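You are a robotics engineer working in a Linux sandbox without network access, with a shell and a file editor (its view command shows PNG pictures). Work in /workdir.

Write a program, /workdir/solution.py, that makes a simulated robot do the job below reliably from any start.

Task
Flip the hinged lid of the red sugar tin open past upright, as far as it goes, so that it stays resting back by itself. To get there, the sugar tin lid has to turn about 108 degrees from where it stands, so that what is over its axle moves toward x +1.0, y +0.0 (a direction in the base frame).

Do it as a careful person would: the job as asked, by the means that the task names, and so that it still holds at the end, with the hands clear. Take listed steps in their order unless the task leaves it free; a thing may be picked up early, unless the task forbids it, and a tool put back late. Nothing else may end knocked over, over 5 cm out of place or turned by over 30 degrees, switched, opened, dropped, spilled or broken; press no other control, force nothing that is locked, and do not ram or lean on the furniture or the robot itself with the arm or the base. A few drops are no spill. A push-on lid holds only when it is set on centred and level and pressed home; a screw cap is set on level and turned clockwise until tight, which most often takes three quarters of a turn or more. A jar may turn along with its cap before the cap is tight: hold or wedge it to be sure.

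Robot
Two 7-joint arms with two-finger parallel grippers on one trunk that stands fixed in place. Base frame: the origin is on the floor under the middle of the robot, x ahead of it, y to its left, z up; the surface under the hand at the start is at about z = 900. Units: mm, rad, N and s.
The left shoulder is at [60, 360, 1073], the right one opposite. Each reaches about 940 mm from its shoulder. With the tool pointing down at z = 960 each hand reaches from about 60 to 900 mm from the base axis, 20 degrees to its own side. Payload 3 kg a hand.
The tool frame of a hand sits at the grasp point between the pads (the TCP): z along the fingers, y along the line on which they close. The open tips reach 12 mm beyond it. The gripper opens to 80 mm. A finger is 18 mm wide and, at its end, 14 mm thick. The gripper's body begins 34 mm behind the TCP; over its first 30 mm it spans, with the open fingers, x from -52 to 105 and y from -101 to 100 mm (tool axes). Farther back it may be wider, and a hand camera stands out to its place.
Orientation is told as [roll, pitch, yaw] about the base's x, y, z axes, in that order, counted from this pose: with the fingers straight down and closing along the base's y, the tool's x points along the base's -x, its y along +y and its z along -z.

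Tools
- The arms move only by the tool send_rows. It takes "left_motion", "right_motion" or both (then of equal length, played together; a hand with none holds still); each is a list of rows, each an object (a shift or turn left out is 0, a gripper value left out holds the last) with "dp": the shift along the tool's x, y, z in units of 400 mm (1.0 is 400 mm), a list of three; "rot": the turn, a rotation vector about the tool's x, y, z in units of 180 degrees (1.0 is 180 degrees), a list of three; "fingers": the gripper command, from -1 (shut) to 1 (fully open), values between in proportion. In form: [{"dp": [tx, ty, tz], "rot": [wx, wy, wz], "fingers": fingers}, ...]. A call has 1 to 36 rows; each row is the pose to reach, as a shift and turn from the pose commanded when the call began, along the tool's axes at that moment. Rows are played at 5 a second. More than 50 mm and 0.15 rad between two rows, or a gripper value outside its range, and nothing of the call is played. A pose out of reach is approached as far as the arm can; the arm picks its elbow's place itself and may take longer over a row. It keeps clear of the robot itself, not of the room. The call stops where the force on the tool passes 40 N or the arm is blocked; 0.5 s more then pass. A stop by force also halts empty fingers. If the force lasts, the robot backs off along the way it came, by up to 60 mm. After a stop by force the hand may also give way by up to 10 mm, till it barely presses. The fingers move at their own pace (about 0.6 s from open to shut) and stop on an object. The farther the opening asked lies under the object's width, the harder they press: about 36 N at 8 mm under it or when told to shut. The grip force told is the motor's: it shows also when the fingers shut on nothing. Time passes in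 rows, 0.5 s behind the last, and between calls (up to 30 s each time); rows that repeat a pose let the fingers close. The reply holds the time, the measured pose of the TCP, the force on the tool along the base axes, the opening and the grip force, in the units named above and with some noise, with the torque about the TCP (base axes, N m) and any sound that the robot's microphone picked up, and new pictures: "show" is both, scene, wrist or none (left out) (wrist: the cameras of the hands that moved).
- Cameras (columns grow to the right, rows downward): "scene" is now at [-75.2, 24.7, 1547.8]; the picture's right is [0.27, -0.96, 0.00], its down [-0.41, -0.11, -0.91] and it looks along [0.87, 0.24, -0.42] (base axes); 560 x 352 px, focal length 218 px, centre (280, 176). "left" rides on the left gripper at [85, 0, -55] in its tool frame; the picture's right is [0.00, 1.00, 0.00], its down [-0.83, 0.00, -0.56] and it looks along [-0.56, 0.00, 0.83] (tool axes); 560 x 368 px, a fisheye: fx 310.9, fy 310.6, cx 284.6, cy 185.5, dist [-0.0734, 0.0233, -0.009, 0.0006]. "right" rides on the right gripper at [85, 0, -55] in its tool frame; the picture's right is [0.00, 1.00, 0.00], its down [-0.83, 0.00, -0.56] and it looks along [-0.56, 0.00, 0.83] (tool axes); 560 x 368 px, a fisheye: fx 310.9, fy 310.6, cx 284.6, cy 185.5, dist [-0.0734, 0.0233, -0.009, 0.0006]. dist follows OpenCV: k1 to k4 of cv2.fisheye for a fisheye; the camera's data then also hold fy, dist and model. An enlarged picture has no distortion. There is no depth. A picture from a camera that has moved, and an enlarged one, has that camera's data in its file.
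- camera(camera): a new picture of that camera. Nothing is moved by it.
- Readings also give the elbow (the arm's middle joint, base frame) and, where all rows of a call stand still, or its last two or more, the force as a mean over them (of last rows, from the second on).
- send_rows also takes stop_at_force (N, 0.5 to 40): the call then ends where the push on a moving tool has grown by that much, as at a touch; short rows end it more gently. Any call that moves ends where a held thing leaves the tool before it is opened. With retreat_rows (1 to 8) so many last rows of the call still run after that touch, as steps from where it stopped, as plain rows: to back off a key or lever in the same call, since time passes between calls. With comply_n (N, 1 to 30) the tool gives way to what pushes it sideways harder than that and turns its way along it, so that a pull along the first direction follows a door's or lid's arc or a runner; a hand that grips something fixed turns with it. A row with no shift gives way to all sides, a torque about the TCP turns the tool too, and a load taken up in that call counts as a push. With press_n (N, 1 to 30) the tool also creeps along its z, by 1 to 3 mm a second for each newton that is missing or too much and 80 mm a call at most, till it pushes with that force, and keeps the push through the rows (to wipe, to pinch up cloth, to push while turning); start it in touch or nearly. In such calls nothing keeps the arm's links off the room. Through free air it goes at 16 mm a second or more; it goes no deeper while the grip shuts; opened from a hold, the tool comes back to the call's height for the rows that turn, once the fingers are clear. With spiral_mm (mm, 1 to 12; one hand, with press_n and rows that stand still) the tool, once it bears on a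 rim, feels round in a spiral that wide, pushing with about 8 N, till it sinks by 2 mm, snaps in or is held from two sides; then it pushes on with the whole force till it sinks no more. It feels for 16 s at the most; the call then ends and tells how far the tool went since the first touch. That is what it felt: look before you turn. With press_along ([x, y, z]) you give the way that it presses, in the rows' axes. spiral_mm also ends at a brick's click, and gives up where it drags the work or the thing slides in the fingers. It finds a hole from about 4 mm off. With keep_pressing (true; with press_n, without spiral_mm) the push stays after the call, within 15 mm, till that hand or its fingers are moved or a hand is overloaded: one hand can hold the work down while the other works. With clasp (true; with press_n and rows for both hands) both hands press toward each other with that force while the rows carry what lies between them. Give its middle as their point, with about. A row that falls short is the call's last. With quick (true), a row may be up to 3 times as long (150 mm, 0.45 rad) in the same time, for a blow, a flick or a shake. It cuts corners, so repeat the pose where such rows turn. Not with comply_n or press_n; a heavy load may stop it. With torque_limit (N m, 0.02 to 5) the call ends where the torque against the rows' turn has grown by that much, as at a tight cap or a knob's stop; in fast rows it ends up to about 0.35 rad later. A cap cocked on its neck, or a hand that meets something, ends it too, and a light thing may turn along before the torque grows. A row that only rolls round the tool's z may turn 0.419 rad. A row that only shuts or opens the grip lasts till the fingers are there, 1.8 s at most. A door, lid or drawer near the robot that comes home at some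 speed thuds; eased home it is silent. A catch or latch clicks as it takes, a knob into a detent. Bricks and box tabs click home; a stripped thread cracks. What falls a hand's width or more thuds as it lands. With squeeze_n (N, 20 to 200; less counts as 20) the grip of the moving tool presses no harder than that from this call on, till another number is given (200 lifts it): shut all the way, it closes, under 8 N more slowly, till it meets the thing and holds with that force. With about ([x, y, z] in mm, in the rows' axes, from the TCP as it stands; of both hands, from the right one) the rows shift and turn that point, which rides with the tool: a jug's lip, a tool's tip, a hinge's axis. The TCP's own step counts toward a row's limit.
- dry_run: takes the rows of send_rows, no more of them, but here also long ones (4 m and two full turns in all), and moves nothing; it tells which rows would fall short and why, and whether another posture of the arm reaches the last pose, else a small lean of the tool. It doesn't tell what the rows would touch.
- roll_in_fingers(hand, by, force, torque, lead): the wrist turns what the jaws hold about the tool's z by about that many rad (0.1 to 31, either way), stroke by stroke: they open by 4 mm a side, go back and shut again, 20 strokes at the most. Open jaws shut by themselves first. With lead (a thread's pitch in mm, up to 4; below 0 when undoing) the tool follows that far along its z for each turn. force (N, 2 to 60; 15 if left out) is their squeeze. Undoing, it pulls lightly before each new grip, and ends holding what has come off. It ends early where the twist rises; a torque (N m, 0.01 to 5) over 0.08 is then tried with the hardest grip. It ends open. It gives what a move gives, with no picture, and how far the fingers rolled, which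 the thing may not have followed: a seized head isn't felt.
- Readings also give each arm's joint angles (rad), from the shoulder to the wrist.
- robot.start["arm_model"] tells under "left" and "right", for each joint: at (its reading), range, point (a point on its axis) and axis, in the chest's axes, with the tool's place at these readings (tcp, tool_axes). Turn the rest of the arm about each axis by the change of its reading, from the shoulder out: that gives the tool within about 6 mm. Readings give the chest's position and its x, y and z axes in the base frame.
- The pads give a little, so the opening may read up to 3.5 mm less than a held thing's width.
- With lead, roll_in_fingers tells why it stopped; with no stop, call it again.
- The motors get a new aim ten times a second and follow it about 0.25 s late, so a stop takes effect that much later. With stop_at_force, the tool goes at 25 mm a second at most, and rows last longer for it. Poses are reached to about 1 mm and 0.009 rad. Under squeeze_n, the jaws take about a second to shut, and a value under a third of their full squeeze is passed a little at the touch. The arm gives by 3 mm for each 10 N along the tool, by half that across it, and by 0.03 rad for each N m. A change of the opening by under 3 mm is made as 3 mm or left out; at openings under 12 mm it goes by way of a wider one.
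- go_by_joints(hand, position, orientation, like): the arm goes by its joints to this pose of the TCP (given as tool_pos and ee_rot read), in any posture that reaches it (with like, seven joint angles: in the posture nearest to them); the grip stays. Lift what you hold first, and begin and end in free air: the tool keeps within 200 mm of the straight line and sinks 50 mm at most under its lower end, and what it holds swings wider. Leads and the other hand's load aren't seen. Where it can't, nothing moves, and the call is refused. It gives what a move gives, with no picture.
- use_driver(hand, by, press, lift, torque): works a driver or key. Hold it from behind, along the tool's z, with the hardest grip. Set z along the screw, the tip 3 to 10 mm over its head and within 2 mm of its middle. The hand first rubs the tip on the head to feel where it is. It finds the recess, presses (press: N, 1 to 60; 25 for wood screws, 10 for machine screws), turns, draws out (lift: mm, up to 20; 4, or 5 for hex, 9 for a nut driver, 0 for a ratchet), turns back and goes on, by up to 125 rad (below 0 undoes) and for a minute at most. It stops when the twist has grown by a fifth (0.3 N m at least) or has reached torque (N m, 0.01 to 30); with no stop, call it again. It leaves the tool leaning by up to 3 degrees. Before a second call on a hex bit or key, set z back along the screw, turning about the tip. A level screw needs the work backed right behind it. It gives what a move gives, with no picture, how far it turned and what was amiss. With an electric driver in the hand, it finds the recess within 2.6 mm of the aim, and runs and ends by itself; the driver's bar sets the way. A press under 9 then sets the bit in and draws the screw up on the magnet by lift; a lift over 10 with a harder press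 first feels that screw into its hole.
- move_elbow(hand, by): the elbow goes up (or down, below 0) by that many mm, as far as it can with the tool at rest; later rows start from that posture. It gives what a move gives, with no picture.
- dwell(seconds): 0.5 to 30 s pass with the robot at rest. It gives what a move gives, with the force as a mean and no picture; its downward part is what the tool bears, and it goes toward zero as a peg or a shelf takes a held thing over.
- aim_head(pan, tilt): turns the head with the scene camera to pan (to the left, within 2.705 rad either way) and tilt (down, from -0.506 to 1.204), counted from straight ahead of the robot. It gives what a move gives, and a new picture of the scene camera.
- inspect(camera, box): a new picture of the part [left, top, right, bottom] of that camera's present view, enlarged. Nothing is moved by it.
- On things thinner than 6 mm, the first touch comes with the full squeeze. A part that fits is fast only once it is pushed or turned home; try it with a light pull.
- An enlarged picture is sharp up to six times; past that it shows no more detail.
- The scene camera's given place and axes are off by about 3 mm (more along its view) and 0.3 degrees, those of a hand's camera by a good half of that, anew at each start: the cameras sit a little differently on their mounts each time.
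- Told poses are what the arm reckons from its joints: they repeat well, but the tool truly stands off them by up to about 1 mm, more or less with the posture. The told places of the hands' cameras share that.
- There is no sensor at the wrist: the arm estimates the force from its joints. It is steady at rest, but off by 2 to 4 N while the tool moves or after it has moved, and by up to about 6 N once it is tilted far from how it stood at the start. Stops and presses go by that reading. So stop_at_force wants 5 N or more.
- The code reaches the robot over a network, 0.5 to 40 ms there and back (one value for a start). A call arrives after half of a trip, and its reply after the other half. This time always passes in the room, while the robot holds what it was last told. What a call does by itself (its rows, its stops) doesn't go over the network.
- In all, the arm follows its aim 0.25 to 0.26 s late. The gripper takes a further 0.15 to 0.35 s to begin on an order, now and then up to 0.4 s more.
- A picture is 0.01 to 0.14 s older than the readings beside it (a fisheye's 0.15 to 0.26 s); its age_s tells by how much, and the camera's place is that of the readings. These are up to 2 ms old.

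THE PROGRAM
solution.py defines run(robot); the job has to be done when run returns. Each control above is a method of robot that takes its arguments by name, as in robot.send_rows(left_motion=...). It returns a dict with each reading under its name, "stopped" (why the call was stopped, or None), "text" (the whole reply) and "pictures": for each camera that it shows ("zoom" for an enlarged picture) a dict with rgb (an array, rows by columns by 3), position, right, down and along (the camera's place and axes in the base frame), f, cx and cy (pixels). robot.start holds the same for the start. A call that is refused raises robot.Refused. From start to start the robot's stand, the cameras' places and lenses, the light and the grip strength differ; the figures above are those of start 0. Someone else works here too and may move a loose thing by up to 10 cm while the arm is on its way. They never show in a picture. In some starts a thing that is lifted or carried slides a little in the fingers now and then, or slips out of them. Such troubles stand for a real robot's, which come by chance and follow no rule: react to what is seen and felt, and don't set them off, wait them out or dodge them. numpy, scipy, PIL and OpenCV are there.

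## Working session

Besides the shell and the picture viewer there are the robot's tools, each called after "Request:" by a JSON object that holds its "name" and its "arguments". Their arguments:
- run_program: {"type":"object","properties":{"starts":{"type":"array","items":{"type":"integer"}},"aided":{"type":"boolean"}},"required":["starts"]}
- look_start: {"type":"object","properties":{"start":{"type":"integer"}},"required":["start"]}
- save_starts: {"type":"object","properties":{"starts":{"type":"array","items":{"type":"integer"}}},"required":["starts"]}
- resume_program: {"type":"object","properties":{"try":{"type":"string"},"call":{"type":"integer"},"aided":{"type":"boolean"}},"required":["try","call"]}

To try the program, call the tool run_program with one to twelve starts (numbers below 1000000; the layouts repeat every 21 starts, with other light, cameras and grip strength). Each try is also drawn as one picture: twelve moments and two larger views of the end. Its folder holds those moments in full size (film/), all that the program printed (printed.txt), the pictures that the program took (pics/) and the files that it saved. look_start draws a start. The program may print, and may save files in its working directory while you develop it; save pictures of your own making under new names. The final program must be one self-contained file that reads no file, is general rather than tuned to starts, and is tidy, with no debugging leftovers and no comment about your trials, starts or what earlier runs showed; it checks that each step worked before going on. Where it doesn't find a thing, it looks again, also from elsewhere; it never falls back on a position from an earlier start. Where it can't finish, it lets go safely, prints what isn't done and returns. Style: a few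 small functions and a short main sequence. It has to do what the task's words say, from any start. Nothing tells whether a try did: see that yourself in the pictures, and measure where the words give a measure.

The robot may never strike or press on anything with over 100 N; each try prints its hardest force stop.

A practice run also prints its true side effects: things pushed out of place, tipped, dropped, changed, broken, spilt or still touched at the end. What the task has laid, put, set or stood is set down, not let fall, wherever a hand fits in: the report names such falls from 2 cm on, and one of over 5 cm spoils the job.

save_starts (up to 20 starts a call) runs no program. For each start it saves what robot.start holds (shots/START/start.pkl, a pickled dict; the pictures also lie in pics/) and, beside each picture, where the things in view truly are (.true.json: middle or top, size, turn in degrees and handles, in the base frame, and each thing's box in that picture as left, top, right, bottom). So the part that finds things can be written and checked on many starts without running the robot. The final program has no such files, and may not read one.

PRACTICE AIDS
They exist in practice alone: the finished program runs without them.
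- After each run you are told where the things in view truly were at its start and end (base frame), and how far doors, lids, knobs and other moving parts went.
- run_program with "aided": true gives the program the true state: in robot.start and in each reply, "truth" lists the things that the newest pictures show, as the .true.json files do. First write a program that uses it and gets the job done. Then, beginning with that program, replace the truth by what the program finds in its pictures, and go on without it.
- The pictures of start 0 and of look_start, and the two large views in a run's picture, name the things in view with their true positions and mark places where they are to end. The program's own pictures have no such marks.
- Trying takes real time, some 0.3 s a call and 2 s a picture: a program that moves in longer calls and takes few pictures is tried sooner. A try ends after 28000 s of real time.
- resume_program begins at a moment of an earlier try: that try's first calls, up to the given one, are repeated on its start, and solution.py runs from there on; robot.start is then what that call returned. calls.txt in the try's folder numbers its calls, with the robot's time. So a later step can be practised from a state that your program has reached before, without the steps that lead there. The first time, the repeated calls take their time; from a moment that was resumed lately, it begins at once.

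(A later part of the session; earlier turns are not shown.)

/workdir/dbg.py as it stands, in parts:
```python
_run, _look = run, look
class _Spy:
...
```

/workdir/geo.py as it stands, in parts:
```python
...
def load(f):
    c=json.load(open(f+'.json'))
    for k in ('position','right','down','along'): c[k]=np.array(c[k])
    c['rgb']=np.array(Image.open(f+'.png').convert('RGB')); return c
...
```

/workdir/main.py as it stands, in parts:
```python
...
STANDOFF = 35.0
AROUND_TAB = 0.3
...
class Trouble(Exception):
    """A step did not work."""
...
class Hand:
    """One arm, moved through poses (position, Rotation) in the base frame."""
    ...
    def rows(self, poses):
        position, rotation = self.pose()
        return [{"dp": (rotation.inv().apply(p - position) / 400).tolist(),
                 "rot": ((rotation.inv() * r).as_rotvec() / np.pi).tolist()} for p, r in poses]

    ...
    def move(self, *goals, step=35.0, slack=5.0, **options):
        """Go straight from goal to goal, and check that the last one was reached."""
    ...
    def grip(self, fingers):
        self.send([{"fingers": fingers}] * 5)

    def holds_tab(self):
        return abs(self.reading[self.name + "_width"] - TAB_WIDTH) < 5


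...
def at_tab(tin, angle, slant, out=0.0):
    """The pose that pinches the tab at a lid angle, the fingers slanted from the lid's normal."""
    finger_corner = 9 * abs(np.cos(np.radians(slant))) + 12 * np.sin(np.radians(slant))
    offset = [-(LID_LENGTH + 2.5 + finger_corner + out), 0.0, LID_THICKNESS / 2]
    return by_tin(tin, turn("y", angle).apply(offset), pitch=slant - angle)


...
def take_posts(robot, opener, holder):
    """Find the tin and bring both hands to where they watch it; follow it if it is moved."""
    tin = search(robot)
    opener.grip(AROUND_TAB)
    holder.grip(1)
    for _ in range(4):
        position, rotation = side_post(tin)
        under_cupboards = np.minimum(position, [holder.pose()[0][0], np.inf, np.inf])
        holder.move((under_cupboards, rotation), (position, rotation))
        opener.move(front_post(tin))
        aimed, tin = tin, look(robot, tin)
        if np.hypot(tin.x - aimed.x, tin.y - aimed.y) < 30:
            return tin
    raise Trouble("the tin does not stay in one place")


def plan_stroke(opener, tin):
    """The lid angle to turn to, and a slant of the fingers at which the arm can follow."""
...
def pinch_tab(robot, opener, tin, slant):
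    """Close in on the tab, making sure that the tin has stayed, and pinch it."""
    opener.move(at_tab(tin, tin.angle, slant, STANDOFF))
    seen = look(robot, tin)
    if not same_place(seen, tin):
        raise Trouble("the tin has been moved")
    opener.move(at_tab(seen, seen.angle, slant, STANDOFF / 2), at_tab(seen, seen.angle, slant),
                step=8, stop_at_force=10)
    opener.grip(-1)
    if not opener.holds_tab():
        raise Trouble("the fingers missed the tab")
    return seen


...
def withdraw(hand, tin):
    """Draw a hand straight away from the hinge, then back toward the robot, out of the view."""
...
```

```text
truly, at the end (base frame, mm): sugar tin lid middle [621.0, 0.0, 1070.0], turned to 109.8 degrees (shut 0.0, open 110.0); sugar tin middle [549.0, -1.0, 960.0], turned -90.0 degrees; fork middle [881.0, 207.0, 982.0], turned 117.0 degrees; fork middle [896.0, 229.0, 973.0], turned 96.0 degrees; wooden fork middle [902.0, 76.0, 1029.0], turned 88.0 degrees; nylon scraper middle [891.0, 60.0, 1011.0], turned 73.0 degrees; fork middle [910.0, 193.0, 999.0], turned -18.0 degrees; fork middle [910.0, 240.0, 984.0], turned 90.0 degrees; plastic cooking spoon middle [925.0, 88.0, 1047.0], turned 101.0 degrees; spoon middle [907.0, 245.0, 995.0], turned 44.0 degrees; fork middle [924.0, 152.0, 999.0], turned -83.0 degrees; cutlery drainer middle [918.0, 210.0, 969.0], turned -90.0 degrees; tongs arm middle [876.0, -11.0, 996.0], turned to 0.2 degrees (shut 0.0, open 18.0); spoon middle [945.0, 168.0, 997.0], turned -54.0 degrees; kitchen tongs middle [904.0, -18.0, 1020.0], turned 167.0 degrees; spoon middle [957.0, 175.0, 1006.0], turned -29.0 degrees
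truly, parts that move: sugar tin lid turns from 0 (shut) to 110 (open) degrees: -0 at the start, -0 to 110 on the way, 109.8 at the end; tongs arm turns from 0 (shut) to 18 (open) degrees: 0.2 at the start, 0.2 to 0.2 on the way, 0.2 at the end; dishwasher auto button slides from 0 (shut) to 2 (open) mm: -0 at the start, -0 to -0 on the way, -0 at the end; dishwasher eco button slides from 0 (shut) to 2 (open) mm: -0 at the start, -0 to -0 on the way, -0 at the end; dishwasher intensive button slides from 0 (shut) to 2 (open) mm: -0 at the start, -0 to -0 on the way, -0 at the end; dishwasher power button slides from 0 (shut) to 2 (open) mm: -0 at the start, -0 to -0 on the way, -0 at the end; dishwasher quick button slides from 0 (shut) to 2 (open) mm: -0 at the start, -0 to -0 on the way, -0 at the end; tongs lock ring slides from 0 (shut) to 6 (open) mm: 0 at the start, 0 to 0 on the way, 0 at the end
t12 est [600.4, -0.3, 1023.0, -0.1, -0.1, 0.0] true [601, 0, 1022] -0.0 yaw -90.0 tilt 0 sc 0.93 n4 alt [(0.51, 43)] F [-2, -1, 0] w 52.1 0 q7 0.801
t16 est [599.6, 0.3, 1023.3, 0.4, 0.1, 0.0] true [601, 0, 1022] -0.0 yaw -90.0 tilt 0 sc 0.82 n4 alt [(0.44, 43)] F [1, 2, 1] w 52.1 0 q7 1.667
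t42 est [597.8, 0.4, 1024.1, 0.5, -0.3, 6.7] true [599, 0, 1022] 7.3 yaw -90.0 tilt 0 sc 0.83 n5 alt [(0.47, 35)] F [0, 1, -1] w 27.6 28 q7 1.346
t48 est [596.6, 0.3, 1023.7, 0.2, -0.2, 38.0] true [598, 0, 1022] 38.3 yaw -90.0 tilt 0 sc 0.70 n5 alt [(0.44, 0)] F [0, 0, -1] w 27.6 28 q7 0.714
t54 est [596.3, 0.8, 1023.3, 0.6, 0.0, 38.2] true [598, 0, 1022] 38.3 yaw -90.0 tilt 0 sc 0.81 n5 alt [(0.42, 0)] F [0, 1, 0] w 52.4 0 q7 1.176
t63 est [596.4, 0.0, 1023.4, 0.5, 0.1, 72.0] true [597, 0, 1022] 74.4 yaw -90.0 tilt 0 sc 0.62 n13 alt [(0.49, 62)] F [-2, -1, -1] w 27.3 28 q7 0.674
t73 est [596.4, -0.1, 1023.1, 0.0, 0.2, 74.3] true [598, 0, 1022] 74.3 yaw -90.0 tilt 0 sc 0.98 n5 alt [(0.45, 43)] F [0, 0, 1] w 52.4 0 q7 1.319
t83 est [600.3, -0.9, 1023.5, 0.6, 0.2, 110.2] true [601, -1, 1022] 110.0 yaw -90.0 tilt 0 sc 0.82 n5 alt [(0.33, 71)] F [-2, 1, 4] w 27.6 28 q7 0.703
t90 est [599.5, -0.8, 1023.4, 0.6, -0.2, 110.0] true [600, -1, 1022] 109.8 yaw -90.0 tilt 0 sc 1.36 n5 alt [(0.79, 43)] F [0, 1, 0] w 52.4 0 q7 0.763
Done: the lid rests open at 110 degrees.

start 19: the program ran to its end; ended at 94 s after 63 calls; force stops 0; side effects: none; picture: runs/013_start19/film.png
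truly, at the start (base frame, mm): sugar tin lid middle [549.0, 0.0, 1025.0], turned to -0.0 degrees (shut 0.0, open 110.0); sugar tin middle [550.0, 0.0, 960.0], turned -90.0 degrees
truly, at the end (base frame, mm): sugar tin lid middle [620.0, 6.0, 1070.0], turned to 109.3 degrees (shut 0.0, open 110.0); sugar tin middle [549.0, 6.0, 960.0], turned -90.0 degrees; fork middle [881.0, 207.0, 982.0], turned 117.0 degrees; fork middle [896.0, 229.0, 973.0], turned 96.0 degrees; wooden fork middle [902.0, 76.0, 1029.0], turned 88.0 degrees; fork middle [910.0, 193.0, 999.0], turned -18.0 degrees; nylon scraper middle [891.0, 59.0, 1011.0], turned 73.0 degrees; fork middle [910.0, 240.0, 984.0], turned 90.0 degrees; spoon middle [907.0, 245.0, 995.0], turned 44.0 degrees; plastic cooking spoon middle [925.0, 87.0, 1047.0], turned 101.0 degrees; fork middle [924.0, 152.0, 999.0], turned -83.0 degrees; cutlery drainer middle [918.0, 210.0, 969.0], turned -90.0 degrees; tongs arm middle [876.0, -11.0, 996.0], turned to 0.2 degrees (shut 0.0, open 18.0); spoon middle [945.0, 168.0, 997.0], turned -54.0 degrees; washer start button middle [351.0, 333.0, 776.0], slid to -0.0 (shut 0.0, open 2.0); spoon middle [957.0, 175.0, 1006.0], turned -29.0 degrees
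truly, parts that move: sugar tin lid turns from 0 (shut) to 110 (open) degrees: -0 at the start, -0 to 110 on the way, 109.3 at the end; tongs arm turns from 0 (shut) to 18 (open) degrees: 0.2 at the start, 0.2 to 0.2 on the way, 0.2 at the end; dishwasher auto button slides from 0 (shut) to 2 (open) mm: -0 at the start, -0 to -0 on the way, -0 at the end; dishwasher eco button slides from 0 (shut) to 2 (open) mm: -0 at the start, -0 to -0 on the way, -0 at the end; dishwasher intensive button slides from 0 (shut) to 2 (open) mm: -0 at the start, -0 to -0 on the way, -0 at the end; dishwasher power button slides from 0 (shut) to 2 (open) mm: -0 at the start, -0 to -0 on the way, -0 at the end; dishwasher quick button slides from 0 (shut) to 2 (open) mm: -0 at the start, -0 to -0 on the way, -0 at the end; tongs lock ring slides from 0 (shut) to 6 (open) mm: 0 at the start, 0 to 0 on the way, 0 at the end
t12 est [600.8, 2.4, 1023.2, -0.0, -0.1, 0.0] true [601, 0, 1022] -0.0 yaw -90.0 tilt 0 sc 0.94 n4 alt [(0.55, 35)] F [0, 0, 0] w 51.8 0 q7 0.808
t16 est [599.7, 3.0, 1023.4, 0.3, 0.2, 0.0] true [601, 0, 1022] -0.0 yaw -90.0 tilt 0 sc 0.83 n4 alt [(0.45, 42)] F [-1, 1, 0] w 51.8 0 q7 1.656
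t44 est [600.7, 3.9, 1023.1, -0.3, 0.3, 6.7] true [601, 1, 1022] 6.5 yaw -90.0 tilt 0 sc 0.83 n5 alt [(0.46, 27)] F [0, 1, 0] w 27.4 45 q7 1.337
t50 est [599.0, 4.4, 1023.9, -0.4, -0.2, 36.9] true [600, 2, 1022] 37.3 yaw -90.0 tilt 0 sc 0.68 n17 alt [(0.44, 0)] F [0, 0, 0] w 27.4 45 q7 0.719
t59 est [598.5, 4.8, 1023.3, -0.1, 0.1, 37.2] true [599, 2, 1022] 37.3 yaw -90.0 tilt 0 sc 0.83 n5 alt [(0.42, 0)] F [-1, 1, 0] w 52.2 0 q7 1.197
t69 est [597.6, 7.3, 1024.5, -0.2, -0.7, 72.3] true [598, 4, 1023] 74.7 yaw -90.0 tilt 1 sc 0.58 n13 alt [(0.48, 61)] F [1, 1, -1] w 27.4 45 q7 0.709
t78 est [598.3, 7.0, 1023.0, -0.4, 0.3, 75.6] true [599, 4, 1022] 75.5 yaw -90.0 tilt 0 sc 0.89 n5 alt [(0.37, 43)] F [0, 2, 0] w 52.2 0 q7 1.365
t87 est [601.5, 8.2, 1023.6, -0.4, 0.7, 110.0] true [602, 6, 1022] 110.0 yaw -90.0 tilt 1 sc 0.83 n5 alt [(0.32, 70)] F [1, 2, 3] w 27.4 46 q7 0.752
t94 est [600.2, 8.4, 1023.6, -0.2, 0.0, 109.5] true [600, 6, 1022] 109.3 yaw -90.0 tilt 0 sc 0.96 n5 alt [(0.53, 43)] F [1, 1, 0] w 52.2 0 q7 0.784
Done: the lid rests open at 110 degrees.

start 20: the program ran to its end; ended at 94 s after 63 calls; force stops 0; side effects: none; picture: runs/013_start20/film.png
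truly, at the start (base frame, mm): sugar tin lid middle [549.0, 0.0, 1025.0], turned to -0.0 degrees (shut 0.0, open 110.0); sugar tin middle [550.0, 0.0, 960.0], turned -90.0 degrees
truly, at the end (base frame, mm): sugar tin lid middle [621.0, 2.0, 1070.0], turned to 109.3 degrees (shut 0.0, open 110.0); sugar tin middle [550.0, 2.0, 960.0], turned -89.0 degrees; fork middle [881.0, 207.0, 982.0], turned 117.0 degrees; fork middle [896.0, 229.0, 973.0], turned 96.0 degrees; wooden fork middle [902.0, 76.0, 1029.0], turned 88.0 degrees; fork middle [910.0, 193.0, 999.0], turned -18.0 degrees; nylon scraper middle [891.0, 59.0, 1011.0], turned 73.0 degrees; fork middle [910.0, 240.0, 984.0], turned 90.0 degrees; plastic cooking spoon middle [925.0, 87.0, 1047.0], turned 101.0 degrees; spoon middle [907.0, 245.0, 995.0], turned 44.0 degrees; fork middle [924.0, 152.0, 999.0], turned -83.0 degrees; cutlery drainer middle [918.0, 210.0, 969.0], turned -90.0 degrees; tongs arm middle [876.0, -11.0, 996.0], turned to 0.2 degrees (shut 0.0, open 18.0); spoon middle [945.0, 168.0, 997.0], turned -54.0 degrees; kitchen tongs middle [904.0, -18.0, 1020.0], turned 167.0 degrees; spoon middle [957.0, 175.0, 1006.0], turned -29.0 degrees
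truly, parts that move: sugar tin lid turns from 0 (shut) to 110 (open) degrees: -0 at the start, -0 to 110 on the way, 109.3 at the end; tongs arm turns from 0 (shut) to 18 (open) degrees: 0.2 at the start, 0.2 to 0.2 on the way, 0.2 at the end; dishwasher auto button slides from 0 (shut) to 2 (open) mm: -0 at the start, -0 to -0 on the way, -0 at the end; dishwasher eco button slides from 0 (shut) to 2 (open) mm: -0 at the start, -0 to -0 on the way, -0 at the end; dishwasher intensive button slides from 0 (shut) to 2 (open) mm: -0 at the start, -0 to -0 on the way, -0 at the end; dishwasher power button slides from 0 (shut) to 2 (open) mm: -0 at the start, -0 to -0 on the way, -0 at the end; dishwasher quick button slides from 0 (shut) to 2 (open) mm: -0 at the start, -0 to -0 on the way, -0 at the end; tongs lock ring slides from 0 (shut) to 6 (open) mm: 0 at the start, 0 to 0 on the way, 0 at the end
t13 est [600.8, 0.2, 1022.6, -0.0, -0.3, 0.0] true [601, 0, 1022] -0.0 yaw -90.0 tilt 0 sc 0.94 n4 alt [(0.6, 33)] F [0, 0, -1] w 52.0 0 q7 0.803
t16 est [600.4, 0.5, 1023.0, 0.2, -0.0, 0.1] true [601, 0, 1022] -0.0 yaw -90.0 tilt 0 sc 0.82 n4 alt [(0.44, 43)] F [0, -2, 1] w 52.0 0 q7 1.63
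t44 est [599.7, 1.6, 1023.2, 0.1, 0.2, 4.8] true [600, 1, 1022] 7.3 yaw -90.0 tilt 0 sc 0.87 n5 alt [(0.46, 38)] F [-3, 0, 2] w 27.4 30 q7 1.332
t49 est [597.7, 1.5, 1023.1, 0.6, -0.3, 38.3] true [598, 1, 1022] 38.4 yaw -89.0 tilt 0 sc 0.65 n17 alt [(0.43, 0)] F [-1, -2, 1] w 27.4 31 q7 0.714
t58 est [598.0, 1.7, 1022.7, 0.8, 0.2, 38.1] true [598, 1, 1022] 38.4 yaw -89.0 tilt 0 sc 0.83 n5 alt [(0.46, 0)] F [-2, 0, 0] w 52.4 0 q7 1.11
t68 est [600.1, 1.9, 1022.9, 0.7, 0.0, 72.0] true [601, 2, 1022] 74.7 yaw -89.0 tilt 0 sc 0.56 n13 alt [(0.48, 59)] F [-2, 1, 1] w 27.4 30 q7 0.7
t77 est [600.3, 1.8, 1022.5, 0.6, 0.2, 74.8] true [601, 2, 1022] 74.7 yaw -89.0 tilt 0 sc 0.87 n5 alt [(0.36, 43)] F [0, -1, 2] w 52.4 0 q7 1.333
t87 est [603.8, 2.2, 1022.9, 0.6, 1.4, 110.0] true [604, 2, 1022] 110.0 yaw -89.0 tilt 1 sc 0.84 n5 alt [(0.33, 69)] F [-3, -1, 5] w 27.5 30 q7 0.759
t94 est [601.0, 2.8, 1022.9, 0.9, -0.2, 109.9] true [601, 2, 1022] 109.3 yaw -89.0 tilt 0 sc 0.96 n5 alt [(0.55, 43)] F [-2, 0, 0] w 52.5 0 q7 0.707
Done: the lid rests open at 110 degrees.
```

```bash
cd /workdir && python - <<'EOF'
s=open('main.py').read()
s=s.replace('''        raise
    opener.grip(AROUND_TAB)
    opener.move(at_tab(tin, last, slant, STANDOFF), step=10)
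    return seen
''','''        raise
    # At the lid's stop the tin tips back about its foot, twice as far from the tab as the hinge is.
    upright = last - 2 * max(seen.tilt, 0)
    opener.move(at_tab(tin, upright, slant), step=1)
    opener.grip(AROUND_TAB)
    opener.move(at_tab(tin, upright, slant, STANDOFF), step=10)
    return seen
''')
s=s.replace('''    opener.move(at_tab(tin, tin.angle, slant, STANDOFF))
    seen = look''','''    opener.move(at_tab(tin, tin.angle, slant, STANDOFF), stop_at_force=15)
    seen = look''')
open('main.py','w').write(s)
EOF
cat main.py dbg.py > solution.py; python -c "import solution"
```

```text
(no output)
```

Request:
{"name": "run_program", "arguments": {"starts": [9,15,4], "aided": true}}

```text
start 9: the program ran to its end; ended at 98 s after 66 calls; force stops 0; side effects: none; picture: runs/014_start9/film.png
truly, at the start (base frame, mm): sugar tin lid middle [599.0, 0.0, 1025.0], turned to -0.0 degrees (shut 0.0, open 110.0)
truly, at the end (base frame, mm): sugar tin lid middle [672.0, -8.0, 1070.0], turned to 109.4 degrees (shut 0.0, open 110.0); sugar tin middle [601.0, -8.0, 960.0], turned -90.0 degrees; fork middle [931.0, 207.0, 982.0], turned 117.0 degrees; fork middle [946.0, 229.0, 973.0], turned 96.0 degrees; wooden fork middle [952.0, 76.0, 1029.0], turned 88.0 degrees; nylon scraper middle [941.0, 59.0, 1011.0], turned 73.0 degrees; fork middle [960.0, 193.0, 999.0], turned -18.0 degrees; fork middle [960.0, 240.0, 984.0], turned 90.0 degrees; plastic cooking spoon middle [975.0, 87.0, 1047.0], turned 101.0 degrees; spoon middle [957.0, 245.0, 995.0], turned 44.0 degrees; fork middle [974.0, 152.0, 999.0], turned -83.0 degrees; fork middle [973.0, 264.0, 996.0], turned 90.0 degrees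; tongs arm middle [926.0, -11.0, 996.0], turned to 0.2 degrees (shut 0.0, open 18.0); cutlery drainer middle [968.0, 210.0, 969.0], turned -90.0 degrees; spoon middle [995.0, 168.0, 997.0], turned -54.0 degrees; kitchen tongs middle [954.0, -18.0, 1020.0], turned 167.0 degrees
truly, parts that move: sugar tin lid turns from 0 (shut) to 110 (open) degrees: -0 at the start, -0 to 110 on the way, 109.4 at the end; tongs arm turns from 0 (shut) to 18 (open) degrees: 0.2 at the start, 0.2 to 0.2 on the way, 0.2 at the end; tongs lock ring slides from 0 (shut) to 6 (open) mm: 0 at the start, 0 to 0 on the way, 0 at the end
t13 est [650.4, -2.3, 1021.7, 0.1, -0.1, 0.0] true [651, 0, 1022] -0.0 yaw -90.0 tilt 0 sc 0.94 n4 alt [(0.53, 35)] F [1, 1, 0] w 52.0 0 q7 0.789
t20 est [649.3, -3.0, 1021.7, -0.3, 0.2, 0.0] true [651, 0, 1022] -0.0 yaw -90.0 tilt 0 sc 0.81 n4 alt [(0.45, 44)] F [3, -1, -1] w 52.0 0 q7 1.81
t47 est [650.2, -2.9, 1021.7, 0.4, 0.2, 5.9] true [652, -1, 1022] 7.1 yaw -89.0 tilt 0 sc 0.73 n5 alt [(0.45, 40)] F [4, -1, -3] w 27.3 40 q7 1.482
t52 est [649.9, -3.5, 1022.6, 0.4, -0.3, 35.2] true [651, -2, 1022] 37.1 yaw -90.0 tilt 0 sc 0.70 n17 alt [(0.46, 0)] F [1, 2, -1] w 27.3 40 q7 0.744
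t62 est [650.3, -3.4, 1021.9, 0.8, 0.1, 37.2] true [652, -2, 1022] 37.3 yaw -90.0 tilt 0 sc 0.82 n5 alt [(0.41, 0)] F [4, -1, -1] w 52.4 0 q7 1.309
t71 est [652.0, -6.1, 1022.3, -0.3, -0.2, 73.9] true [653, -4, 1022] 73.7 yaw -90.0 tilt 0 sc 0.70 n5 alt [(0.48, 59)] F [0, 1, -2] w 27.3 40 q7 0.684
t79 est [651.9, -6.6, 1021.7, -0.6, 0.3, 73.4] true [653, -4, 1022] 73.6 yaw -90.0 tilt 0 sc 0.85 n5 alt [(0.23, 0)] F [4, -2, -2] w 52.4 0 q7 1.552
t89 est [653.9, -10.3, 1022.3, -0.2, 1.3, 111.1] true [656, -8, 1022] 110.0 yaw -90.0 tilt 2 sc 1.01 n5 alt [(0.44, 67)] F [1, 2, 4] w 27.3 40 q7 0.777
t98 est [651.3, -10.1, 1022.3, 0.1, -0.2, 109.5] true [652, -8, 1022] 109.4 yaw -90.0 tilt 0 sc 0.96 n5 alt [(0.54, 42)] F [2, 0, 1] w 52.4 0 q7 0.726
Done: the lid rests open at 110 degrees.

start 15: the program ran to its end; ended at 102 s after 66 calls; force stops 0; side effects: none; picture: runs/014_start15/film.png
truly, at the start (base frame, mm): sugar tin lid middle [549.0, -50.0, 1025.0], turned to -0.0 degrees (shut 0.0, open 110.0); sugar tin middle [550.0, -50.0, 960.0], turned -90.0 degrees
truly, at the end (base frame, mm): sugar tin lid middle [630.0, -51.0, 1070.0], turned to 110.0 degrees (shut 0.0, open 110.0); sugar tin middle [559.0, -51.0, 960.0], turned -90.0 degrees; fork middle [881.0, 157.0, 982.0], turned 117.0 degrees; fork middle [896.0, 179.0, 973.0], turned 96.0 degrees; wooden fork middle [902.0, 26.0, 1029.0], turned 88.0 degrees; nylon scraper middle [891.0, 10.0, 1011.0], turned 73.0 degrees; fork middle [910.0, 143.0, 999.0], turned -18.0 degrees; fork middle [910.0, 190.0, 984.0], turned 90.0 degrees; plastic cooking spoon middle [925.0, 38.0, 1047.0], turned 101.0 degrees; spoon middle [907.0, 195.0, 995.0], turned 44.0 degrees; fork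 middle [924.0, 102.0, 999.0], turned -83.0 degrees; cutlery drainer middle [918.0, 160.0, 969.0], turned -90.0 degrees; tongs arm middle [876.0, -61.0, 996.0], turned to 0.2 degrees (shut 0.0, open 18.0); spoon middle [945.0, 118.0, 997.0], turned -54.0 degrees; washer start button middle [350.0, 284.0, 776.0], slid to -0.0 (shut 0.0, open 2.0); kitchen tongs middle [904.0, -68.0, 1020.0], turned 167.0 degrees
truly, parts that move: sugar tin lid turns from 0 (shut) to 110 (open) degrees: -0 at the start, -0 to 110 on the way, 110 at the end; tongs arm turns from 0 (shut) to 18 (open) degrees: 0.2 at the start, 0.2 to 0.2 on the way, 0.2 at the end; dishwasher auto button slides from 0 (shut) to 2 (open) mm: -0 at the start, -0 to -0 on the way, -0 at the end; dishwasher eco button slides from 0 (shut) to 2 (open) mm: -0 at the start, -0 to -0 on the way, -0 at the end; dishwasher intensive button slides from 0 (shut) to 2 (open) mm: -0 at the start, -0 to -0 on the way, -0 at the end; dishwasher power button slides from 0 (shut) to 2 (open) mm: -0 at the start, -0 to -0 on the way, -0 at the end; dishwasher quick button slides from 0 (shut) to 2 (open) mm: -0 at the start, -0 to -0 on the way, -0 at the end; tongs lock ring slides from 0 (shut) to 6 (open) mm: 0 at the start, 0 to 0 on the way, 0 at the end
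t13 est [600.3, -50.7, 1022.4, 0.1, -0.3, 0.0] true [601, -50, 1022] -0.0 yaw -90.0 tilt 0 sc 0.94 n5 alt [(0.48, 45)] F [0, 0, 1] w 52.0 0 q7 0.66
t20 est [599.1, -50.3, 1022.7, 0.4, -0.2, 0.0] true [601, -50, 1022] -0.0 yaw -90.0 tilt 0 sc 0.80 n4 alt [(0.44, 44)] F [0, 0, 1] w 52.0 0 q7 1.321
t48 est [600.1, -51.1, 1022.8, -0.2, -0.3, 5.3] true [602, -51, 1022] 6.9 yaw -90.0 tilt 0 sc 0.83 n5 alt [(0.43, 36)] F [-1, 0, 0] w 27.2 44 q7 1.093
t53 est [601.1, -51.8, 1023.4, 0.2, -0.6, 34.4] true [602, -52, 1022] 36.7 yaw -90.0 tilt 0 sc 0.66 n17 alt [(0.44, 0)] F [0, 0, -1] w 27.2 44 q7 0.592
t63 est [600.3, -50.3, 1022.7, 0.5, -0.1, 36.0] true [602, -50, 1022] 36.9 yaw -90.0 tilt 0 sc 0.73 n5 alt [(0.47, 0)] F [-1, 0, 1] w 52.2 0 q7 0.93
t72 est [604.2, -51.5, 1023.0, 0.4, -0.3, 72.6] true [605, -51, 1022] 72.1 yaw -90.0 tilt 0 sc 0.68 n17 alt [(0.37, 0)] F [-1, -2, 1] w 27.2 44 q7 0.599
t84 est [603.8, -51.1, 1022.3, 0.0, -0.1, 72.5] true [605, -51, 1022] 72.4 yaw -90.0 tilt 0 sc 0.95 n5 alt [(0.48, 45)] F [0, -1, 0] w 52.2 0 q7 0.97
t94 est [608.2, -51.7, 1023.3, 0.7, 0.0, 111.1] true [609, -51, 1022] 110.0 yaw -89.0 tilt 1 sc 0.78 n5 alt [(0.35, 74)] F [-1, -1, 3] w 27.2 44 q7 0.66
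t102 est [608.8, -51.6, 1023.2, 0.3, -0.6, 110.5] true [610, -51, 1022] 110.0 yaw -90.0 tilt 0 sc 1.34 n5 alt [(0.81, 57)] F [1, -2, 0] w 52.2 0 q7 0.527
Done: the lid rests open at 110 degrees.

start 4: the program ran to its end; ended at 99 s after 66 calls; force stops 0; side effects: none; picture: runs/014_start4/film.png
truly, at the start (base frame, mm): sugar tin lid middle [549.0, -50.0, 1025.0], turned to -0.0 degrees (shut 0.0, open 110.0); sugar tin middle [550.0, -50.0, 960.0], turned -90.0 degrees; fork middle [881.0, 157.0, 982.0], turned 117.0 degrees; wooden fork middle [902.0, 26.0, 1029.0], turned 88.0 degrees; plastic cooking spoon middle [925.0, 38.0, 1047.0], turned 101.0 degrees
truly, at the end (base frame, mm): sugar tin lid middle [625.0, -56.0, 1070.0], turned to 109.3 degrees (shut 0.0, open 110.0); sugar tin middle [554.0, -56.0, 960.0], turned -90.0 degrees; fork middle [881.0, 157.0, 982.0], turned 117.0 degrees; fork middle [896.0, 179.0, 973.0], turned 96.0 degrees; wooden fork middle [902.0, 26.0, 1029.0], turned 88.0 degrees; nylon scraper middle [891.0, 10.0, 1011.0], turned 73.0 degrees; fork middle [910.0, 143.0, 999.0], turned -18.0 degrees; fork middle [910.0, 190.0, 984.0], turned 90.0 degrees; plastic cooking spoon middle [925.0, 38.0, 1047.0], turned 101.0 degrees; spoon middle [907.0, 195.0, 995.0], turned 44.0 degrees; fork middle [924.0, 102.0, 999.0], turned -83.0 degrees; fork middle [923.0, 214.0, 996.0], turned 90.0 degrees; cutlery drainer middle [918.0, 160.0, 969.0], turned -90.0 degrees; tongs arm middle [876.0, -61.0, 996.0], turned to 0.2 degrees (shut 0.0, open 18.0); spoon middle [945.0, 118.0, 997.0], turned -54.0 degrees; kitchen tongs middle [904.0, -68.0, 1020.0], turned 167.0 degrees
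truly, parts that move: sugar tin lid turns from 0 (shut) to 110 (open) degrees: -0 at the start, -0 to 110 on the way, 109.3 at the end; tongs arm turns from 0 (shut) to 18 (open) degrees: 0.2 at the start, 0.2 to 0.2 on the way, 0.2 at the end; dishwasher auto button slides from 0 (shut) to 2 (open) mm: -0 at the start, -0 to -0 on the way, -0 at the end; dishwasher eco button slides from 0 (shut) to 2 (open) mm: -0 at the start, -0 to -0 on the way, -0 at the end; dishwasher intensive button slides from 0 (shut) to 2 (open) mm: -0 at the start, -0 to -0 on the way, -0 at the end; dishwasher power button slides from 0 (shut) to 2 (open) mm: -0 at the start, -0 to -0 on the way, -0 at the end; dishwasher quick button slides from 0 (shut) to 2 (open) mm: -0 at the start, -0 to -0 on the way, -0 at the end; tongs lock ring slides from 0 (shut) to 6 (open) mm: 0 at the start, 0 to 0 on the way, 0 at the end
t12 est [599.9, -52.1, 1022.1, 0.1, -0.2, 0.0] true [601, -50, 1022] -0.0 yaw -90.0 tilt 0 sc 0.94 n4 alt [(0.53, 39)] F [0, 1, 0] w 51.9 0 q7 0.663
t20 est [598.7, -51.9, 1021.9, 0.0, 0.1, 0.1] true [601, -50, 1022] -0.0 yaw -90.0 tilt 0 sc 0.82 n4 alt [(0.44, 43)] F [-2, -1, 1] w 51.9 0 q7 1.319
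t47 est [598.9, -51.9, 1022.5, 0.3, 0.0, 4.3] true [601, -51, 1022] 6.6 yaw -89.0 tilt 0 sc 0.84 n5 alt [(0.44, 39)] F [0, -1, 0] w 27.3 29 q7 1.091
t52 est [599.6, -53.6, 1022.9, 0.2, -0.5, 34.3] true [601, -52, 1022] 36.7 yaw -90.0 tilt 0 sc 0.65 n17 alt [(0.45, 0)] F [0, 1, -1] w 27.3 29 q7 0.599
t61 est [599.6, -53.6, 1021.9, 0.3, -0.1, 36.2] true [602, -52, 1022] 36.3 yaw -90.0 tilt 0 sc 0.93 n5 alt [(0.48, 0)] F [0, -1, 0] w 52.5 0 q7 0.902
t70 est [601.5, -56.3, 1022.6, 0.3, -0.2, 69.6] true [603, -54, 1022] 72.2 yaw -90.0 tilt 0 sc 0.58 n13 alt [(0.36, 0)] F [0, -1, 2] w 27.3 30 q7 0.592
t81 est [601.5, -55.4, 1021.5, 0.1, -0.0, 72.4] true [604, -54, 1022] 72.3 yaw -90.0 tilt 0 sc 1.05 n5 alt [(0.37, 39)] F [-1, 0, 0] w 52.5 0 q7 0.995
t90 est [605.4, -57.8, 1022.5, 0.5, 0.6, 110.4] true [607, -56, 1022] 110.0 yaw -90.0 tilt 1 sc 0.75 n5 alt [(0.33, 73)] F [0, -1, 5] w 27.3 29 q7 0.665
t99 est [603.5, -58.0, 1022.3, 0.5, -0.3, 109.5] true [605, -56, 1022] 109.3 yaw -90.0 tilt 0 sc 0.95 n5 alt [(0.53, 42)] F [-1, 0, 0] w 52.5 0 q7 0.483
Done: the lid rests open at 110 degrees.
```

```bash
cd /workdir && cat > mk.py <<'EOF'
import pickle,sys
S={21:('drag',95,0,0),24:('drag',67,67,0),27:('drag',0,95,20),22:('drag',-95,0,0),25:('drag',0,-95,-20),28:('drag',-67,-67,0),30:('drag',67,-67,15),23:('drag',-67,67,-15),
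   26:('nopress',),29:('slip',),31:('fake',1,70,0),32:('fake',2,-30,20),33:('search',-70,70),34:('fake',1,0,-70),35:('fake',2,40,0),36:('fake',1,-90,0),37:('fake',2,0,30),38:('slip0',),39:('blind',)}
T={}
for i,v in S.items():
    s=pickle.load(open(f'shots/{i}/start.pkl','rb')); T[i]=([float(x) for x in list(s['left_tool_pos'])+list(s['right_tool_pos'])],v)
open('solution.py','w').write(open('main.py').read()+open('dbg.py').read()+'\nSCEN=%r\n'%T+open('dbg2.py').read())
EOF
cat > dbg2.py <<'EOF'
_look1, _search, _send, _arc = look, search, Hand.send, arc
def run(robot):
    global look, search, arc
    me = np.r_[robot.start['left_tool_pos'], robot.start['right_tool_pos']]
    k = min(SCEN, key=lambda i: np.linalg.norm(me - SCEN[i][0])); sc = SCEN[k][1]
    print('scenario', k, sc, round(np.linalg.norm(me - SCEN[k][0]), 1))
    r = _Spy(robot); n = [0]
    if sc[0] == 'drag':
        o, h = Hand(r, 'right'), Hand(r, 'left')
        look = _look
        t = take_posts(r, o, h); last, sl = plan_stroke(o, t)
        withdraw(h, None)
        o.move(at_tab(t, 0, sl, STANDOFF)); o.move(at_tab(t, 0, sl), step=8); o.grip(-1)
        t2 = t._replace(x=t.x + sc[1], y=t.y + sc[2], yaw=t.yaw + sc[3])
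        t2 = t2._replace(x=t2.x - 50 * (1 - np.cos(np.radians(sc[3]))), y=t2.y + 50 * np.sin(np.radians(sc[3])))
        o.move(at_tab(t2, 0, sl), step=4, slack=20)
        withdraw(o, t2)
        look = _look1
        r.start = r.dwell(seconds=0.5)
    if sc[0] == 'nopress':
        def send(self, rows, **kw):
            if 'press_n' in kw and n[0] == 0:
                n[0] = 1; _send(self, [{}])
                self.reading = dict(self.reading, left_wrist_force=[0, 0, 25], left_tool_pos=np.array(self.reading['left_tool_pos']) - [0, 0, 4]); return
            _send(self, rows, **kw)
        Hand.send = send
    if sc[0] in ('slip', 'slip0'):
        def send(self, rows, **kw):
            if self.name == 'right' and self.holds_tab() and len(rows) > 8 and 'dp' in rows[0]:
                n[0] += 1
                if n[0] == (3 if sc[0] == 'slip' else 1):
                    for q in rows[(4 if sc[0] == 'slip' else 0):]: q['fingers'] = 0.1
                    _send(self, rows, **kw); self.grip(-1); return
            _send(self, rows, **kw)
        Hand.send = send
    if sc[0] == 'fake':
        def look(robot, tin):
            t = _look1(robot, tin); n[0] += 1
            if n[0] == sc[1]:
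                global same_place
                if sc[1] == 2:
                    old = same_place
                    def same_place(a, b):
                        global same_place
                        same_place = old; return True
                    return t._replace(x=t.x + sc[2], y=t.y + sc[3])
                return t
            return t
        if sc[1] == 1:
            global take_posts
            tp = take_posts
            def take_posts(*a):
                global take_posts
                take_posts = tp; t = tp(*a); return t._replace(x=t.x + sc[2], y=t.y + sc[3])
    if sc[0] == 'blind':
        def look(robot, tin):
            n[0] += 1
            if n[0] == 6: raise Trouble('injected')
            return _look1(robot, tin)
    if sc[0] == 'search':
        def search(robot):
            t = _search(robot); n[0] += 1
            return t._replace(x=t.x + sc[1], y=t.y + sc[2]) if n[0] == 1 else t
    _run(r)
EOF
python mk.py && python -c "import solution"
```

```text
Traceback (most recent call last):
  File "<string>", line 1, in <module>
    import solution
  File "/workdir/solution.py", line 471
    global take_posts
    ^^^^^^^^^^^^^^^^^
SyntaxError: name 'take_posts' is used prior to global declaration
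```

Request:
{"name": "run_program", "arguments": {"starts": [21,24,27,22,25,28], "aided": true}}

```text
start 21: the program crashed; ended at 0 s after 0 calls; force stops 0; side effects: none; picture: runs/015_start21/film.png
truly, at the start (base frame, mm): sugar tin lid middle [599.0, 0.0, 1025.0], turned to -0.0 degrees (shut 0.0, open 110.0); sugar tin middle [600.0, 0.0, 960.0], turned -90.0 degrees; fork middle [931.0, 207.0, 982.0], turned 117.0 degrees
truly, at the end (base frame, mm): sugar tin lid middle [599.0, 0.0, 1025.0], turned to -0.0 degrees (shut 0.0, open 110.0); sugar tin middle [600.0, 0.0, 960.0], turned -90.0 degrees; fork middle [931.0, 207.0, 982.0], turned 117.0 degrees
truly, parts that move: sugar tin lid turns from 0 (shut) to 110 (open) degrees: -0 at the start, -0 to -0 on the way, -0 at the end
Traceback (most recent call last):
  File "solution.py", line 471
    global take_posts
    ^^^^^^^^^^^^^^^^^
SyntaxError: name 'take_posts' is used prior to global declaration

start 24: the program crashed; ended at 0 s after 0 calls; force stops 0; side effects: none; picture: runs/015_start24/film.png
truly, at the start (base frame, mm): sugar tin lid middle [599.0, 0.0, 1025.0], turned to -0.0 degrees (shut 0.0, open 110.0); sugar tin middle [600.0, 0.0, 960.0], turned -90.0 degrees
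truly, at the end (base frame, mm): sugar tin lid middle [599.0, 0.0, 1025.0], turned to -0.0 degrees (shut 0.0, open 110.0); sugar tin middle [600.0, 0.0, 960.0], turned -90.0 degrees
truly, parts that move: sugar tin lid turns from 0 (shut) to 110 (open) degrees: -0 at the start, -0 to -0 on the way, -0 at the end
Traceback (most recent call last):
  File "solution.py", line 471
    global take_posts
    ^^^^^^^^^^^^^^^^^
SyntaxError: name 'take_posts' is used prior to global declaration

start 27: the program crashed; ended at 0 s after 0 calls; force stops 0; side effects: none; picture: runs/015_start27/film.png
truly, at the start (base frame, mm): sugar tin lid middle [599.0, 0.0, 1025.0], turned to -0.0 degrees (shut 0.0, open 110.0); sugar tin middle [600.0, 0.0, 960.0], turned -90.0 degrees
truly, at the end (base frame, mm): sugar tin lid middle [599.0, 0.0, 1025.0], turned to -0.0 degrees (shut 0.0, open 110.0); sugar tin middle [600.0, 0.0, 960.0], turned -90.0 degrees
truly, parts that move: sugar tin lid turns from 0 (shut) to 110 (open) degrees: -0 at the start, -0 to -0 on the way, -0 at the end
Traceback (most recent call last):
  File "solution.py", line 471
    global take_posts
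    ^^^^^^^^^^^^^^^^^
SyntaxError: name 'take_posts' is used prior to global declaration

start 22: the program crashed; ended at 0 s after 0 calls; force stops 0; side effects: none; picture: runs/015_start22/film.png
truly, at the start (base frame, mm): sugar tin lid middle [549.0, -50.0, 1025.0], turned to -0.0 degrees (shut 0.0, open 110.0); sugar tin middle [550.0, -50.0, 960.0], turned -90.0 degrees
truly, at the end (base frame, mm): sugar tin lid middle [549.0, -50.0, 1025.0], turned to -0.0 degrees (shut 0.0, open 110.0); sugar tin middle [550.0, -50.0, 960.0], turned -90.0 degrees
truly, parts that move: sugar tin lid turns from 0 (shut) to 110 (open) degrees: -0 at the start, -0 to -0 on the way, -0 at the end
Traceback (most recent call last):
  File "solution.py", line 471
    global take_posts
    ^^^^^^^^^^^^^^^^^
SyntaxError: name 'take_posts' is used prior to global declaration

start 25: the program crashed; ended at 0 s after 0 calls; force stops 0; side effects: none; picture: runs/015_start25/film.png
truly, at the start (base frame, mm): sugar tin lid middle [549.0, -50.0, 1025.0], turned to -0.0 degrees (shut 0.0, open 110.0); sugar tin middle [550.0, -50.0, 960.0], turned -90.0 degrees; fork middle [881.0, 157.0, 982.0], turned 117.0 degrees
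truly, at the end (base frame, mm): sugar tin lid middle [549.0, -50.0, 1025.0], turned to -0.0 degrees (shut 0.0, open 110.0); sugar tin middle [550.0, -50.0, 960.0], turned -90.0 degrees; fork middle [881.0, 157.0, 982.0], turned 117.0 degrees
truly, parts that move: sugar tin lid turns from 0 (shut) to 110 (open) degrees: -0 at the start, -0 to -0 on the way, -0 at the end
Traceback (most recent call last):
  File "solution.py", line 471
    global take_posts
    ^^^^^^^^^^^^^^^^^
SyntaxError: name 'take_posts' is used prior to global declaration

start 28: the program crashed; ended at 0 s after 0 calls; force stops 0; side effects: none; picture: runs/015_start28/film.png
truly, at the start (base frame, mm): sugar tin lid middle [549.0, -50.0, 1025.0], turned to -0.0 degrees (shut 0.0, open 110.0); sugar tin middle [550.0, -50.0, 960.0], turned -90.0 degrees
truly, at the end (base frame, mm): sugar tin lid middle [549.0, -50.0, 1025.0], turned to -0.0 degrees (shut 0.0, open 110.0); sugar tin middle [550.0, -50.0, 960.0], turned -90.0 degrees
truly, parts that move: sugar tin lid turns from 0 (shut) to 110 (open) degrees: -0 at the start, -0 to -0 on the way, -0 at the end
Traceback (most recent call last):
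  File "solution.py", line 471
    global take_posts
    ^^^^^^^^^^^^^^^^^
SyntaxError: name 'take_posts' is used prior to global declaration
```

```bash
cd /workdir && sed -i 's/^    global look, search, arc$/    global look, search, arc, take_posts/; /^            global take_posts$/d' dbg2.py && python mk.py && python -c "import solution; print('ok')"
```

```text
ok
```

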